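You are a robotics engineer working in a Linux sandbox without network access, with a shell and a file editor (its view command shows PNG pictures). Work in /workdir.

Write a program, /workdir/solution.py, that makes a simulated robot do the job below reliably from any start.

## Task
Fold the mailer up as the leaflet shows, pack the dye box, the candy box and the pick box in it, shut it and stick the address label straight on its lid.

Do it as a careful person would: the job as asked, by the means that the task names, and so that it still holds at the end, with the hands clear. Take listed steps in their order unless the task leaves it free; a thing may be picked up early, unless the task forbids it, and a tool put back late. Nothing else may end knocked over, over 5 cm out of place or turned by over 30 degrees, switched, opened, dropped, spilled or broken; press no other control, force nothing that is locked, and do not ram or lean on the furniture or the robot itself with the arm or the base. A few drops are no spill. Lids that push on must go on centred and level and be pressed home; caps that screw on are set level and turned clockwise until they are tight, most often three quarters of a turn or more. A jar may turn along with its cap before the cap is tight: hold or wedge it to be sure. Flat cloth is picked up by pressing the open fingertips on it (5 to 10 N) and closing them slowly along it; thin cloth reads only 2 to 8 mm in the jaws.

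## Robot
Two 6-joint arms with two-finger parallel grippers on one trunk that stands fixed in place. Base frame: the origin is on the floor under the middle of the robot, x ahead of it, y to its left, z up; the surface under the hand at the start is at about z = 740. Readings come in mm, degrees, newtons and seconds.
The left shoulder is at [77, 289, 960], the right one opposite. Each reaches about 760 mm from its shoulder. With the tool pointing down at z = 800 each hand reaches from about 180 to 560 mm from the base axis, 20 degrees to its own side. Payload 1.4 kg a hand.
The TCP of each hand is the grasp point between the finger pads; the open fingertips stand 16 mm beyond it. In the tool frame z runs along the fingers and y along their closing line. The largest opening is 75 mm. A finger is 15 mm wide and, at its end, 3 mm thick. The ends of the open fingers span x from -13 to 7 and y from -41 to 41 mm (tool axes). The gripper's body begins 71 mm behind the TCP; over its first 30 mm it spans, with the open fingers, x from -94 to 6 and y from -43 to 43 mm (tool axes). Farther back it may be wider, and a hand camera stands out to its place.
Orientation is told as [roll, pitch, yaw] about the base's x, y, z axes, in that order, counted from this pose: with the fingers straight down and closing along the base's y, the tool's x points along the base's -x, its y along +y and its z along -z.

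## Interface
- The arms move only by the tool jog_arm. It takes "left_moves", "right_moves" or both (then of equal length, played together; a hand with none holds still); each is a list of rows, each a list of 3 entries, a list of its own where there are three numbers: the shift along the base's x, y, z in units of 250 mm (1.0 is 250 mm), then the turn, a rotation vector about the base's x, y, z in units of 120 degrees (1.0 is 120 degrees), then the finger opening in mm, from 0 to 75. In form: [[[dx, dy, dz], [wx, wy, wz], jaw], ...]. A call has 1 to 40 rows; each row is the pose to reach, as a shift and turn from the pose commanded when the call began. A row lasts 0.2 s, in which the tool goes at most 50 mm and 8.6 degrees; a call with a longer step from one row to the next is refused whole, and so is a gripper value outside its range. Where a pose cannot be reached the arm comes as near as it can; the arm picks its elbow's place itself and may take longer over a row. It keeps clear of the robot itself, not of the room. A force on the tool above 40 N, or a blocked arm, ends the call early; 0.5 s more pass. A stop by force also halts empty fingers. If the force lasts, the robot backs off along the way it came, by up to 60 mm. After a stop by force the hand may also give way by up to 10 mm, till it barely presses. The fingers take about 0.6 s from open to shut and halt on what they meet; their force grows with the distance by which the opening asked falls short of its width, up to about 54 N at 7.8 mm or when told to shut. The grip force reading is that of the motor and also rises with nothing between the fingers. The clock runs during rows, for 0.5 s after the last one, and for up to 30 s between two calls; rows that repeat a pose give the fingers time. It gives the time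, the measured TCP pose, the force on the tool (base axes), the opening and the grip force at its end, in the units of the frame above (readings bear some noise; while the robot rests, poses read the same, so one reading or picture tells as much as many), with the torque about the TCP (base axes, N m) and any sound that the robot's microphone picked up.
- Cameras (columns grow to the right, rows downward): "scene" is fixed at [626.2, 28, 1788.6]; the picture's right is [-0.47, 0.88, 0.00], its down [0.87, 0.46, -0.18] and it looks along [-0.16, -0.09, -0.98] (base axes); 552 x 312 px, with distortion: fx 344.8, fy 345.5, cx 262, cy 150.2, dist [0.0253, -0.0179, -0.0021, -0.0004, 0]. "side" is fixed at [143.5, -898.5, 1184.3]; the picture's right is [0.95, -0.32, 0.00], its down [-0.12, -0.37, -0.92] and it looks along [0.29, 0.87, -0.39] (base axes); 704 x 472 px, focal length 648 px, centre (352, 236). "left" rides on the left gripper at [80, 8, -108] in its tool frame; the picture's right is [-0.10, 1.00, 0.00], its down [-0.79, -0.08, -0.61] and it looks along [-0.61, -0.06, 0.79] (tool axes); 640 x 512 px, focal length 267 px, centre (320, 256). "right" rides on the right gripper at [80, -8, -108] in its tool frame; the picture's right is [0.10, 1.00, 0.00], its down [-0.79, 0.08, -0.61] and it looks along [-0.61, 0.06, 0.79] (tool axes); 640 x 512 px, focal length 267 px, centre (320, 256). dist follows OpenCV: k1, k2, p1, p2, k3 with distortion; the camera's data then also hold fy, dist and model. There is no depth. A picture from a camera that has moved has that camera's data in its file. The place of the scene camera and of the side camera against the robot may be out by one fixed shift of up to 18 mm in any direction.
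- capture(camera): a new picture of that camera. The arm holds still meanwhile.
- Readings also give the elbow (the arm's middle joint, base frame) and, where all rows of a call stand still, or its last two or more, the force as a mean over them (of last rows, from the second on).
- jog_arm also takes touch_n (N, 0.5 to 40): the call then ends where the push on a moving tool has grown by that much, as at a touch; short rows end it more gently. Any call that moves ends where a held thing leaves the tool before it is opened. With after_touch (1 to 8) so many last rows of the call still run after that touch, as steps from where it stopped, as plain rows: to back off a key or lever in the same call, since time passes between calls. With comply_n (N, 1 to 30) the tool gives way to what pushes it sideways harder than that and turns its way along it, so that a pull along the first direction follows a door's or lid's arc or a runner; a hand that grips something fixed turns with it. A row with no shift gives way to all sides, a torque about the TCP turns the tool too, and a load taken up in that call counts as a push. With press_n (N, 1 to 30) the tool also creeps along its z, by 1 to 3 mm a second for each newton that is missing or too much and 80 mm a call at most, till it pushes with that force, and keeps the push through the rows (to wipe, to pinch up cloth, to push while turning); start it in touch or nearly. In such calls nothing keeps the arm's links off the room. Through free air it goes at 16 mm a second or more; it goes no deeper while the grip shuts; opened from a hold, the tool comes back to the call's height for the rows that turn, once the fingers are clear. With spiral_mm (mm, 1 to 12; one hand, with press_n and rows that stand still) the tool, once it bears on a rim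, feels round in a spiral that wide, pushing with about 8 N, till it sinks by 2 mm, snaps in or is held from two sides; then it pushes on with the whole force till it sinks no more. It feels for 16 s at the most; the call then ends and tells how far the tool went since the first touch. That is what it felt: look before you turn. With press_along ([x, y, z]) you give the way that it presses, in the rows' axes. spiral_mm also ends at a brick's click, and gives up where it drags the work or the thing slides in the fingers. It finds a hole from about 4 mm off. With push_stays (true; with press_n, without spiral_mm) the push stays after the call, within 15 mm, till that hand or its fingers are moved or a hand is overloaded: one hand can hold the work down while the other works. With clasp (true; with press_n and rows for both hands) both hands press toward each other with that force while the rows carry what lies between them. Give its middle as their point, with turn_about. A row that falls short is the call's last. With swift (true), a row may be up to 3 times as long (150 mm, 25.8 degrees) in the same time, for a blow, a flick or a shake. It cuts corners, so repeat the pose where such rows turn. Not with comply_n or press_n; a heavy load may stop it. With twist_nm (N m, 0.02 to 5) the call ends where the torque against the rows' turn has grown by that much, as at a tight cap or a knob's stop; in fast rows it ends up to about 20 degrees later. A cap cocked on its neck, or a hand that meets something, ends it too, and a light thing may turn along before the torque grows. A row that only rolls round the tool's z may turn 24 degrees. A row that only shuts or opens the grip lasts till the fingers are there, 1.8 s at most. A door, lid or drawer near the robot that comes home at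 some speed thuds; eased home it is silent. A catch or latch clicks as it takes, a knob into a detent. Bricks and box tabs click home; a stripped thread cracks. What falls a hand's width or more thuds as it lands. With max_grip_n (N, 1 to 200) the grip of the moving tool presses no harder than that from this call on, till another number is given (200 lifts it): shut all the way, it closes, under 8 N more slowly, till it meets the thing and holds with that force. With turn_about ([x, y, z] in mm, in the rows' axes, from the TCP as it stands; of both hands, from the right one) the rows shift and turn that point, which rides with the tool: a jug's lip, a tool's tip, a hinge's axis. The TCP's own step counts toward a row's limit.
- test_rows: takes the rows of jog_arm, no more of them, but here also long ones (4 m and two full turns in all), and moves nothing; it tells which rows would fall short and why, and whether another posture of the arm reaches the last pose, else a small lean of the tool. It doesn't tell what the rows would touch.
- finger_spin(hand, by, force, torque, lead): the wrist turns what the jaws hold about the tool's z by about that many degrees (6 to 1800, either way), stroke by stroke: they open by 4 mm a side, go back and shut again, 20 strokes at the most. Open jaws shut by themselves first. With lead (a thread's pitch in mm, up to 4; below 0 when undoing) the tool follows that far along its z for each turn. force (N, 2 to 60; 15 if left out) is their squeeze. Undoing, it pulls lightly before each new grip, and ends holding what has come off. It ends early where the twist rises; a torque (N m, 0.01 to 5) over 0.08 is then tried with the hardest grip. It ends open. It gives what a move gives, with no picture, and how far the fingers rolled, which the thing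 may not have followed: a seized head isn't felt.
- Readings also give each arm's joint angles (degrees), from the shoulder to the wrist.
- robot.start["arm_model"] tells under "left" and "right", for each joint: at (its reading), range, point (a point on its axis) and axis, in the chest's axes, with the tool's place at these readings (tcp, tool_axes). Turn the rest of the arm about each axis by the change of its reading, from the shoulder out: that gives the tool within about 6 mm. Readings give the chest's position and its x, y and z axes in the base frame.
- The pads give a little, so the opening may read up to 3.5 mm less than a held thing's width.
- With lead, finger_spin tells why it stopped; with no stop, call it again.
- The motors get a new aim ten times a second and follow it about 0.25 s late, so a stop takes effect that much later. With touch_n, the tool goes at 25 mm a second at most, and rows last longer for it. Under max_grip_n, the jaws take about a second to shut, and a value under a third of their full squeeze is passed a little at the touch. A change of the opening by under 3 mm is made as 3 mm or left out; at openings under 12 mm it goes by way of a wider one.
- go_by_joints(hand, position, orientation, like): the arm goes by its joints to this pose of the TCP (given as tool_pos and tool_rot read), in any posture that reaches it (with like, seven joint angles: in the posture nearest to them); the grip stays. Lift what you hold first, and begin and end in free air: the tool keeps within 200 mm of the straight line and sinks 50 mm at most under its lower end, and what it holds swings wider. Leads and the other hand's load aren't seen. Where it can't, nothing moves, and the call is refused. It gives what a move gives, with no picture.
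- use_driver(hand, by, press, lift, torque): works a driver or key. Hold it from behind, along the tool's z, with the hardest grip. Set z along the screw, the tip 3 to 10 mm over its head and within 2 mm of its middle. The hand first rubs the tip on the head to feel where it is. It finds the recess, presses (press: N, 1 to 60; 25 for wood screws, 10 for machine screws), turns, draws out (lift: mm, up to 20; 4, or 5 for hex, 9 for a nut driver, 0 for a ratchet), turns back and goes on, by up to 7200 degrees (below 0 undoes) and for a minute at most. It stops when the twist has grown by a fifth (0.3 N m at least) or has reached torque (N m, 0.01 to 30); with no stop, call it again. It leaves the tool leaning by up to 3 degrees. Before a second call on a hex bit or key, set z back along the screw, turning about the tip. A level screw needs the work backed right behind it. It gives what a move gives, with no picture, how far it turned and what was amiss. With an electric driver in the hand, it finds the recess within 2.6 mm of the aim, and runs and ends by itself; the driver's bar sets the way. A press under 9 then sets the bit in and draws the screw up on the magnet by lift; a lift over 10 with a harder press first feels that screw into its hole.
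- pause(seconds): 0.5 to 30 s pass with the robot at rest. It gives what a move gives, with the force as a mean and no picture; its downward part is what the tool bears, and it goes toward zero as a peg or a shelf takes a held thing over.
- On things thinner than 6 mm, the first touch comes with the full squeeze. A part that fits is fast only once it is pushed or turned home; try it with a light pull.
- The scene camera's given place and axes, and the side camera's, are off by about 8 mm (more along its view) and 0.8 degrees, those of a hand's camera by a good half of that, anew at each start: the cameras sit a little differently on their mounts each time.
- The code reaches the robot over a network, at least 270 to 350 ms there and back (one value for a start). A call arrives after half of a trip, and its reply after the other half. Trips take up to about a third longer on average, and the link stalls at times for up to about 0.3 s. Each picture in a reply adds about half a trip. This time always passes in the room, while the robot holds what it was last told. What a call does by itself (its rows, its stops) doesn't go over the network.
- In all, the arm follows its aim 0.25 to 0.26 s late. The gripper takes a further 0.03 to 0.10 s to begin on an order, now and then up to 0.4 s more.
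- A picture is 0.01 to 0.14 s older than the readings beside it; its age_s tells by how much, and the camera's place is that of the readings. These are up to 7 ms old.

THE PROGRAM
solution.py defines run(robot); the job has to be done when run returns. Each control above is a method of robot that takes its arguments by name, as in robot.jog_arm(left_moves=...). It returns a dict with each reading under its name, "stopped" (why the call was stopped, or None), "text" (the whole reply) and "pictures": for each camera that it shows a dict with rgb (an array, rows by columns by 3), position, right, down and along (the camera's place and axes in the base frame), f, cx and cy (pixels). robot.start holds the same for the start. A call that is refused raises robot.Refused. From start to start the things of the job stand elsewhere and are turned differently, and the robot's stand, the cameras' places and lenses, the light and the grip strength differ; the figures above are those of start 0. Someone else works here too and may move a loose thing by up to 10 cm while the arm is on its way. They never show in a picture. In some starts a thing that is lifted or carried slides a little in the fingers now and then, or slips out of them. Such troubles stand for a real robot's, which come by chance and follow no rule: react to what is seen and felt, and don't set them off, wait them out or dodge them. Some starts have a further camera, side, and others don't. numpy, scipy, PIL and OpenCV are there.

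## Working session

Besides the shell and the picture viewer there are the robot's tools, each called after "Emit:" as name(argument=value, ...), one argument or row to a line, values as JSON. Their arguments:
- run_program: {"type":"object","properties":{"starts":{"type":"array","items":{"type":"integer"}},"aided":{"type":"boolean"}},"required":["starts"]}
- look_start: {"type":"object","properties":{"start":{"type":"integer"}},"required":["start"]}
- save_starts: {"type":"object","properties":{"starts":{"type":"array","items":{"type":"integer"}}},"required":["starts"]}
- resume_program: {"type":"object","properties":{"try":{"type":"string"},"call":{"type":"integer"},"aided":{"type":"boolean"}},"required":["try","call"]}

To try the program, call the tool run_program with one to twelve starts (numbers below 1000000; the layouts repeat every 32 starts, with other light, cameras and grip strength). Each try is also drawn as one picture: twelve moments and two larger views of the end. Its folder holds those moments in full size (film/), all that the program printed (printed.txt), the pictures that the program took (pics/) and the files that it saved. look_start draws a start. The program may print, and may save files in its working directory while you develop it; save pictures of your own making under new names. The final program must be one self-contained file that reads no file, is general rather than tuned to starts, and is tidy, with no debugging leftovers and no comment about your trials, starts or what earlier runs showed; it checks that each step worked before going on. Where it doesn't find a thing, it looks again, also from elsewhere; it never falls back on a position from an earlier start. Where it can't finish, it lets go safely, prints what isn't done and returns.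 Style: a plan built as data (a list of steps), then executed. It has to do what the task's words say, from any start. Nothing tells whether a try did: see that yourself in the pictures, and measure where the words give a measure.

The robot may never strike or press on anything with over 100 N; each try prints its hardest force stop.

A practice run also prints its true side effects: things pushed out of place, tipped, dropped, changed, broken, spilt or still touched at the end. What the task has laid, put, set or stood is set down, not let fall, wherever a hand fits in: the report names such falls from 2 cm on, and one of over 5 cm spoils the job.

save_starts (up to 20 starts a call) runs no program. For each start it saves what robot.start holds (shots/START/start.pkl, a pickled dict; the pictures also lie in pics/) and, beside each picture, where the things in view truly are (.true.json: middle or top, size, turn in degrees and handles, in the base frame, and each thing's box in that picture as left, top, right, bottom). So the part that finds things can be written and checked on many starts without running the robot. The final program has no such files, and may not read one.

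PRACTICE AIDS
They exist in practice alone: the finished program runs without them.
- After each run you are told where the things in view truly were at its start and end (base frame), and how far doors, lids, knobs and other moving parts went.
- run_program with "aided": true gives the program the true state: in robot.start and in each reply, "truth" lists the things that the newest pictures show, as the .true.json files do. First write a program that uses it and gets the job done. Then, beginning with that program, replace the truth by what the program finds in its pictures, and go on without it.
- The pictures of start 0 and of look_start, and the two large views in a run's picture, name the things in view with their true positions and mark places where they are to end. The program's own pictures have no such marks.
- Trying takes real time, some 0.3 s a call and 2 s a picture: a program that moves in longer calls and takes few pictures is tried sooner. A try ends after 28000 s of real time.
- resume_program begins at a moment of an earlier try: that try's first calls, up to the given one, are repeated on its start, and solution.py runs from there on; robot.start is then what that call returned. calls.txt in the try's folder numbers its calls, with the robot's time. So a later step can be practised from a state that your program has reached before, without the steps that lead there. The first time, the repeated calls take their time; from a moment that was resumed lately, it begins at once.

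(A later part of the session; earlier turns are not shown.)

View /workdir/v/m.png

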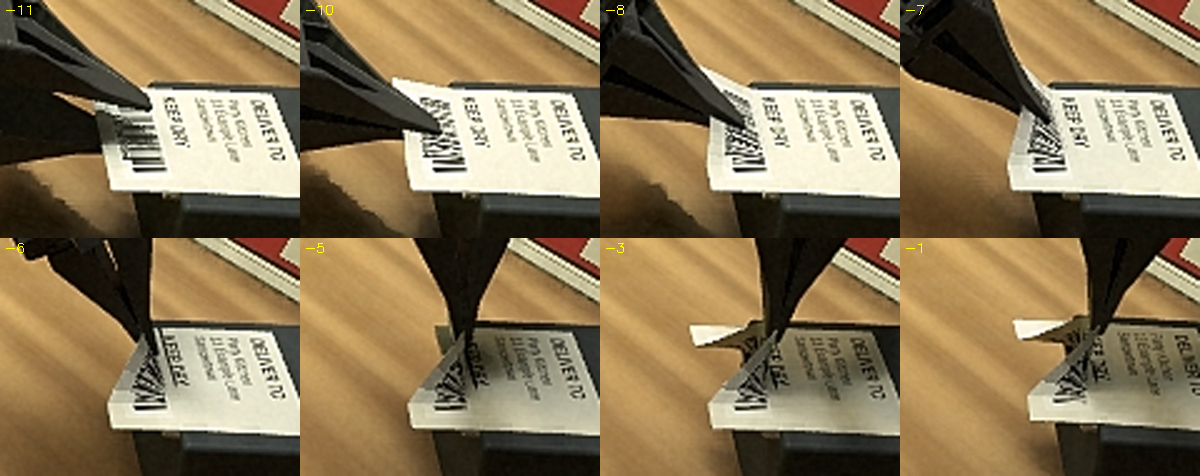

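```bash
cd /workdir; ls; wc -l *.py; cat lib.py rig.py
```

```text
__pycache__
calfit.py
chk.py
cl.py
comp.py
geo.py
kin.py
lib.py
montage.py
ms.py
ops.py
ops2.py
ops3.py
ops4.py
ops5.py
ops6.py
ops7.py
ops8.py
pics
probe_an.py
rect.py
rig.py
runs
shots
solution.py
start0
survey.py
t.py
tops.py
v
vis.py
   26 calfit.py
   13 chk.py
    9 cl.py
   28 comp.py
   61 geo.py
   75 kin.py
   85 lib.py
   14 montage.py
    6 ms.py
   80 ops.py
   52 ops2.py
   50 ops3.py
   87 ops4.py
   43 ops5.py
   97 ops6.py
  149 ops7.py
  123 ops8.py
   13 probe_an.py
   21 rect.py
   59 rig.py
   13 solution.py
   12 survey.py
   10 t.py
   23 tops.py
  105 vis.py
 1254 total
"""development helpers (not part of the final program)"""
import numpy as np, time, os, pickle, json, re
from scipy.spatial.transform import Rotation as Rot
np.set_printoptions(precision=1,suppress=True,linewidth=200)
R0=np.diag([-1.,1,-1])
def rpy(r): return Rot.from_euler('xyz',r,degrees=True).as_matrix()@R0
def to_rpy(R): return Rot.from_matrix(R@R0).as_euler('xyz',degrees=True)
def rv(v): return Rot.from_rotvec(np.asarray(v,float),degrees=True).as_matrix()
def logR(R): return Rot.from_matrix(R).as_rotvec(degrees=True)
def Rz(a): return rv([0,0,a])
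def A(*a): return np.array(a,float)
HANDS=('left','right')
class Dev:
    def __init__(s,robot):
        s.r=robot; s.last=robot.start; s.T={}; s.log=[]; s.moves=[]
        s.cmd={}; s.jaw={h:s.last[h+'_opening'] for h in HANDS}
        for h in HANDS: s.jaw[h]=min(75,s.jaw[h]); s.sync(h)
        s.note(s.last)
    def pos(s,h): return np.array(s.last[h+'_tool_pos'])
    def rot(s,h): return rpy(s.last[h+'_tool_rot'])
    def force(s,h): return np.array(s.last[h+'_contact_force'])
    def sync(s,h): s.cmd[h]=(s.pos(h),s.rot(h))
    def resync(s,h): s.cmd[h]=(s.pos(h),s.cmd[h][1])
    def note(s,r):
        if 'left_tool_pos' in r: s.last=r
        s.fresh=set()
        for t in r.get('truth',[]) or []: s.T[t['name']]=t; s.fresh.add(t['name'])
    def cap(s,c):
        r=s.r.capture(camera=c); s.note(r)
        p=dict(r['pictures'][c]); s.log.append(dict(cam=c,pic=p,read={k:v for k,v in s.last.items() if k not in('pictures','truth','text')},truth=r.get('truth')))
        return p
    def save(s): pickle.dump(s.log,open('log.pkl','wb')); pickle.dump(s.moves,open('moves.pkl','wb'))
    def M(s):
        m=s.T['mailer']; return np.array(m['centre']),Rz(m['yaw'])
    def angles(s):
        o=[]
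        for k,t in s.T.items():
            if 'now' in t and abs(t['now'])>0.6 and k in s.fresh:
                o.append(''.join(w[0] for w in k.split()[1:]).upper()+('w' if 'wing' in k else '')+'=%.0f'%t['now'])
        m=s.T.get('mailer',{})
        return 'M%s y%s t%s '%(np.array(m.get('centre',[0])).astype(int),m.get('yaw'),m.get('tilt'))+' '.join(sorted(o))
    def go(s,left=None,right=None,v=200,w=40,hold=0,tag=None,**kw):
        """each hand: list of (p,R,jaw) waypoints (None keeps); both lists are played together"""
        W={h:x for h,x in(('left',left),('right',right)) if x is not None}
        W={h:(x if isinstance(x,list) else [x]) for h,x in W.items()}
        n=max(len(x) for x in W.values()); rows={h:[] for h in W}
        cur={h:(*s.cmd[h],s.jaw[h]) for h in W}
        for i in range(n):
            nx={}
            for h,x in W.items():
                q=tuple(x[min(i,len(x)-1)])+(None,None)
                nx[h]=(cur[h][0] if q[0] is None else np.asarray(q[0],float),cur[h][1] if q[1] is None else q[1],cur[h][2] if q[2] is None else q[2])
            k=int(np.ceil(max(max(np.linalg.norm(nx[h][0]-cur[h][0])/(v*.2),np.linalg.norm(logR(nx[h][1]@cur[h][1].T))/(w*.2),1e-6) for h in W)))
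            for h in W:
                d=logR(nx[h][1]@cur[h][1].T)
                for j in range(1,k+1): rows[h].append((cur[h][0]+(nx[h][0]-cur[h][0])*j/k,rv(d*j/k)@cur[h][1],nx[h][2]))
            cur=nx
        for h in W:
            C=[s.clamp(h,p,R) for p,R,j in rows[h]];k=max(abs(c[2]) for c in C)
            if k>3: print('   clamp',h,k)
            rows[h]=[(c[0],c[1],r[2]) for c,r in zip(C,rows[h])];rows[h]+=[rows[h][-1]]*hold
        N=len(next(iter(rows.values())))
        for a in range(0,N,40):
            mv={h+'_moves':[[((p-s.cmd[h][0])/250).tolist(),(logR(R@s.cmd[h][1].T)/120).tolist(),float(j)] for p,R,j in rows[h][a:a+40]] for h in W}
            r=s.r.jog_arm(**mv,**kw); s.note(r)
            odd=[k+': '+str(r[k]) for k in r if not k.startswith(('left_','right_','chest','left joints','right joints','stops so')) and k not in('stopped','text','time','truth','pictures')]
            for h in W:
                part=rows[h][a:a+40];p,R,j=part[-1]; was=s.cmd[h]
                if r['stopped'] or any('reach' in o for o in odd):
                    m=re.search(r'row (\d+)',str(r['stopped'] or odd));k=min(int(m.group(1)) if m else len(part),len(part))-1
                    p0,Ra=(part[k-1][:2] if k else was);p1,Rb,j=part[k];dd=p1-p0;L=np.linalg.norm(dd)
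                    if L>.5:
                        f=(s.pos(h)-p0)@dd/L**2; p=p0+f*dd;R=rv(np.clip(f,0,1)*logR(Rb@Ra.T))@Ra
                    else: p,R=p1,Rb
                    if 'touch_n' not in kw: p=s.pos(h)
                if 'press_n' in kw:
                    al=np.array(kw.get('press_along',R[:,2]),float);al/=np.linalg.norm(al);p=p+al*(al@(s.pos(h)-p)+(.5 if abs(al[2])>.8 else 2)*max(0,-al@s.force(h)))
                s.cmd[h]=(p,R); s.jaw[h]=j
                if 'now the measured' in str(r['stopped']): s.sync(h)
            s.moves.append(dict(cmd=dict(s.cmd),kw=kw,hands=list(W),read={k:v for k,v in r.items() if k not in('pictures','truth','text')}))
            if (r['stopped'] or odd) and not ('touch_n' in kw and 'changed by' in str(r['stopped'])): print('   !',str(r['stopped'])[:90],[o[:160] for o in odd if o[:9]!='stopped i'])
            if r['stopped']: break
        if tag is not None:
            print(tag,'t=%.0f'%r['time'],*['%s p%s e%s F%s'%(h[0],*[x.round().astype(int) for x in(s.pos(h),s.pos(h)-s.cmd[h][0],s.force(h))]) for h in W],'|',s.angles())
        return r
"""aided development rig: poses in the mailer frame"""
from kin import *
TIP=16.
SGN={'right':1,'left':-1}
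BASE_R=np.array([[0,-1,0],[-1,0,0],[0,0,-1.]]).T
def orient(s,yaw=0,out=0,back=0): return rv([back,s*out,0])@Rz(s*yaw)@BASE_R
def pose(h,c,Q,u,v,z,yaw=0,out=0,back=0,jaw=0,f=0):
    """tip at (u,v,z), mirrored for the left hand; f=+1 means the outer (yaw 0) or rear (yaw 90) finger"""
    s=SGN[h];R=Q@orient(s,yaw,out,back)
    return A(c[0],c[1],740+6*abs(R[2,0]))+Q@A(s*u,v,z)-R@A(0,-s*f*jaw/2,TIP),R,jaw
class Rig(Dev):
    off=OFF28
    def look(s): s.c,s.Q=s.M()
    def w(s,h,*a,**k):
        p,R,j=pose(h,s.c,s.Q,*a,**k);return (*to_cmd(h,p,R,s.off[h]),j)
    def mv(s,h,*W,**kw):
        return s.go(**{h:[s.w(h,*x) for x in W]},**kw)
    def D(s,h,u,v,z): return s.Q@A(SGN[h]*u,v,z)
    def tip(s,h,f=0):
        p,R=to_true(h,s.pos(h),s.rot(h),s.off[h]);t=(p+R@A(0,-SGN[h]*f*s.jaw[h]/2,TIP)-A(*s.c[:2],740))@s.Q;t[0]*=SGN[h];return t
    def rel(s,h,d,**kw): return s.go(**{h:(s.cmd[h][0]+d,)},**kw)
    def touch(s,h,depth=35):
        s.resync(h);return s.rel(h,A(0,0,-depth),touch_n=4)
    def land(s,h,u,v,*o,z=0,f=0):
        for dz in(-6,-11):
            s.mv(h,(u,v,z+dz,*o),v=30,hold=1);z0=s.tip(h,f)[2]
            if z0-z-dz>2.5: break
        return z0
    def wv(s,h,x,y,z,yaw,jaw):
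        R=Rz(yaw)@R0;return (*to_cmd(h,A(x,y,740+z+TIP),R,s.off[h]),jaw)
    def anchor(s,h):
        p,R=s.pos(h),s.rot(h)
        r=s.r.go_by_joints(hand=h,position=p.tolist(),orientation=to_rpy(R).tolist(),like=s.last[h+'_joint angles']);s.note(r);s.cmd[h]=(p,R)
    def hold(s,h,u,v,*o,n=14):
        s.mv(h,(u,v,60,*o),(u,v,14,*o),hold=1);z0=s.land(h,u,v,*o,z=3);s.mv(h,(u,v,z0-n/2,*o),v=30)
    def up(s,h,dz=50,**kw):
        s.go(**{h:(s.cmd[h][0]+A(0,0,dz),)},v=120,hold=1,**kw)
    def say(s,tag,h=None,f=0):
        print(tag,'t=%.0f'%s.last['time'],*(['tip',s.tip(h,f).round().astype(int),'F',s.force(h).round().astype(int),'j%.1f'%s.last[h+'_opening']] if h else []),s.angles())
    def wf(s,h,a,F,fp=0):
        """waypoint with a push F (mailer frame, mirrored) at finger fp"""
        p,R,j=pose(h,s.c,s.Q,*a);at=p+R@A(0,-SGN[h]*fp*j/2,TIP)
        return (*to_cmd_f(h,p,R,s.off[h],s.D(h,*F),at),j)
    def ang(s,h):
        p,R=to_true(h,s.pos(h),s.rot(h),s.off[h]);z=R[:,2]@s.Q
        return A(np.degrees(np.arctan2(-z[0]*SGN[h],-z[2])),np.degrees(np.arctan2(z[1],-z[2])))
    def push(s,h,f=0):
        p,R=s.pos(h),s.rot(h);F=est_force(h,*s.cmd[h],p,R,p+R@A(0,-SGN[h]*f*s.last[h+'_opening']/2,TIP))@s.Q;F[0]*=SGN[h];return F
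    def say2(s,tag,h):
        j=s.jaw[h];s.jaw[h]=s.last[h+'_opening']
        I=lambda x:','.join('%.0f'%k for k in x);print(tag,'tips',I(s.tip(h,-1)),I(s.tip(h,1)),'lean',I(s.ang(h)),'P',I(s.push(h)),'F',I(s.force(h)),'j%.1f g%.0f'%(s.last[h+'_opening'],s.last[h+'_gripper_force']),s.angles());s.jaw[h]=j
    def settle(s,h,W,N):
        """lower onto something until the push is about N; W(dz) is the waypoint"""
        dz=3.
        for k in range(4):
            s.go(**{h:W(dz)},v=30,hold=1);P=-s.push(h)[2]-3
            if abs(P-N)<3: break
            dz+=np.clip((P-N)/4,-3,3)
        return dz
```

```bash
cd /workdir; cat kin.py; cat solution.py
```

```text
from lib import *
SIDE={'left':1,'right':-1}
LIM=np.array([[-148,173],[-88,118],[2,175],[-88,88],[2,178],[-118,118]],float)
def chain(h):
    s=SIDE[h]
    P=np.array([[60,300*s,960],[80,300*s,960],[80,300*s,1224],[20,300*s,1469],[20,300*s,1543],[20,300*s,1543]],float)
    Ax=np.array([[0,0,-s],[0,1,0],[0,1,0],[0,1,0],[-s,0,0],[0,1,0]],float)
    return P,Ax,A(64,133.7*s,1543),np.array([[1,0,0],[0,0,-s],[0,s,0]],float)
def fk(h,q,full=False):
    P,Ax,p,R=chain(h); Q=np.eye(3);t=np.zeros(3);pts=[];ax=[]
    for i in range(6):
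        pts.append(Q@P[i]+t);ax.append(Q@Ax[i])
        r=rv(Ax[i]*q[i]); t=t+Q@(P[i]-r@P[i]);Q=Q@r
    return (Q@p+t,Q@R,np.array(pts),np.array(ax)) if full else (Q@p+t,Q@R)
def ik(h,p,R):
    s=SIDE[h];W=p-166.3*R[:,2]-44*R[:,0]-A(60,300*s,960)
    az=np.arctan2(W[1],W[0]);e=A(np.cos(az),np.sin(az),0);n=A(-e[1],e[0],0)
    z=R[:,2];q5=np.degrees(np.arccos(np.clip(-s*z@n,-1,1)))
    pitch=np.arctan2(z@e,z[2])%(2*np.pi)
    r=W@e-20-74*np.sin(pitch);u=W[2]-74*np.cos(pitch);D=np.hypot(r,u);L1,L2=264,np.hypot(60,245)
    c=(D*D-L1*L1-L2*L2)/(2*L1*L2)
    if abs(c)>1: return None
    b=np.arccos(c);q2=np.arctan2(r,u)-np.arctan2(L2*np.sin(b),L1+L2*np.cos(b));q3=b+np.arctan2(60,245)
    x0=e*np.cos(pitch)-A(0,0,np.sin(pitch))
    q6=-s*np.degrees(np.arctan2(np.cross(x0,R[:,0])@z,x0@R[:,0]))
    return A(-s*np.degrees(az),np.degrees(q2),np.degrees(q3),np.degrees(pitch-q2-q3),q5,q6)
def margin(h,p,R):
    q=ik(h,np.asarray(p,float),R)
    if q is None: return -99
    return min((q-LIM[:,0]).min(),(LIM[:,1]-q).min(),q[2]-22)
def joints(r,h): return np.delete(np.array(r[h+'_joint angles']),2)
if __name__=='__main__':
    for s in (0,7,13):
        d=pickle.load(open(f'shots/{s}/start.pkl','rb'))
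        for h in HANDS:
            q=joints(d,h);p,R=fk(h,q);print(p-d[h+'_tool_pos'],to_rpy(R)-d[h+'_tool_rot'],ik(h,p,R)-q)
    for pitch in (30,15,0,-15,-30,-45,-60,-75,-90):
        for z in (756,830,900):
            ok=[r for r in range(0,900,10) if margin('right',A(60+r,-300,z),rpy([0,pitch,0]))>2]
            print(pitch,z,(ok[0],ok[-1]) if ok else None,end=' | ')
        print()
KP=A(320,320,320,36,15,12)
OFF28={'left':A(-0.15,1.14,-1.06,0.82,0.91,0.31),'right':A(-0.41,1.,-0.91,1.01,0.31,0.78)}
def to_cmd(h,p,R,off):
    q=ik(h,p,R)
    if q is None: print('unreachable',h,p);return p,R
    return fk(h,q-off)
def to_true(h,p,R,off): return fk(h,ik(h,p,R)+off)
def to_cmd_f(h,p,R,off,F,at):
    """command that brings the tool to p,R while it pushes with F (N) at the point at"""
    q=ik(h,p,R)
    if q is None: print('unreachable',h,p);return p,R
    _,_,P,Ax=fk(h,q,True);tau=(np.cross((at-P)/1000,F)*Ax).sum(1)
    return fk(h,q-off+np.degrees(tau/KP))
def est_force(h,pc,Rc,p,R,at):
    """force that the tool exerts at a point, from how far the joints trail the command"""
    q=ik(h,p,R)
    if q is None or ik(h,pc,Rc) is None: return np.zeros(3)
    tau=np.radians(ik(h,pc,Rc)-q)*KP;_,_,P,Ax=fk(h,q,True);J=np.cross(Ax,(at-P)/1000);w=1/A(1,1,1,.15,.1,.1)
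    return np.linalg.lstsq(J*w[:,None],tau*w,rcond=None)[0]
def within_reach(h,p,R):
    """the pose itself, or the nearest one pitched about the fingertips that the arm reaches"""
    if margin(h,p,R)>.5: return p,R,0
    tip=p+16*R[:,2];e=tip-A(60,300*SIDE[h],0);n=A(-e[1],e[0],0)/np.hypot(e[0],e[1])
    for k in range(1,60):
        for s in(1,-1):
            Q=rv(n*s*k)@R;q=tip-16*Q[:,2]
            if margin(h,q,Q)>.5: return q,Q,s*k
    return p,R,99
def to_cmd_f(h,p,R,off,F,at):
    p,R,k=within_reach(h,p,R)
    q=ik(h,p,R);_,_,P,Ax=fk(h,q,True);tau=(np.cross((at-P)/1000,F)*Ax).sum(1)
    return fk(h,q-off+np.degrees(tau/KP))
def to_cmd(h,p,R,off): return to_cmd_f(h,p,R,off,np.zeros(3),p)
Dev.clamp=staticmethod(within_reach)
import sys; sys.path.insert(0,'/workdir')
from ops8 import *
def run(robot):
    d=Rig(robot);d.cap('scene');h='right';d.anchor(h)
    t=d.T['address label'];d.c,d.Q=A(*t['centre']),Rz(t['yaw']);lean=80
    W=lambda v,z,j,l=lean:wp(d,h,(0,v,75+z),Rx(l)@Rz(90)@BASE_R,j)
    go=lambda W,**k:d.go(**{h:W},**k);v=-47.5+18
    def rep(tag):
        d.cap('side');t=d.T['address label'];print(tag,d.tip(h)-A(0,0,75),'P',d.push(h),'F',d.force(h)@d.Q,t['centre'],t['tilt'],t['foot_top_z'],d.last['right_opening'])
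    go([W(v-50,70,24),W(v-40,2,24)],hold=1);rep('before');go(W(v,0,24),v=50,hold=3);rep('around')
    go(W(v,0,0),v=30,hold=6,max_grip_n=200);rep('pinched')
    for v,z,l in((v,4,75),(v+2,8,65),(v+6,13,50),(v+12,16,30),(v+20,18,10),(v+30,20,0),(v+45,22,0),(v+60,26,0),(v+75,30,0)):
        go(W(v,z,0,l),v=10,w=15,hold=15);rep('%d %d %d'%(v,z,l))
```

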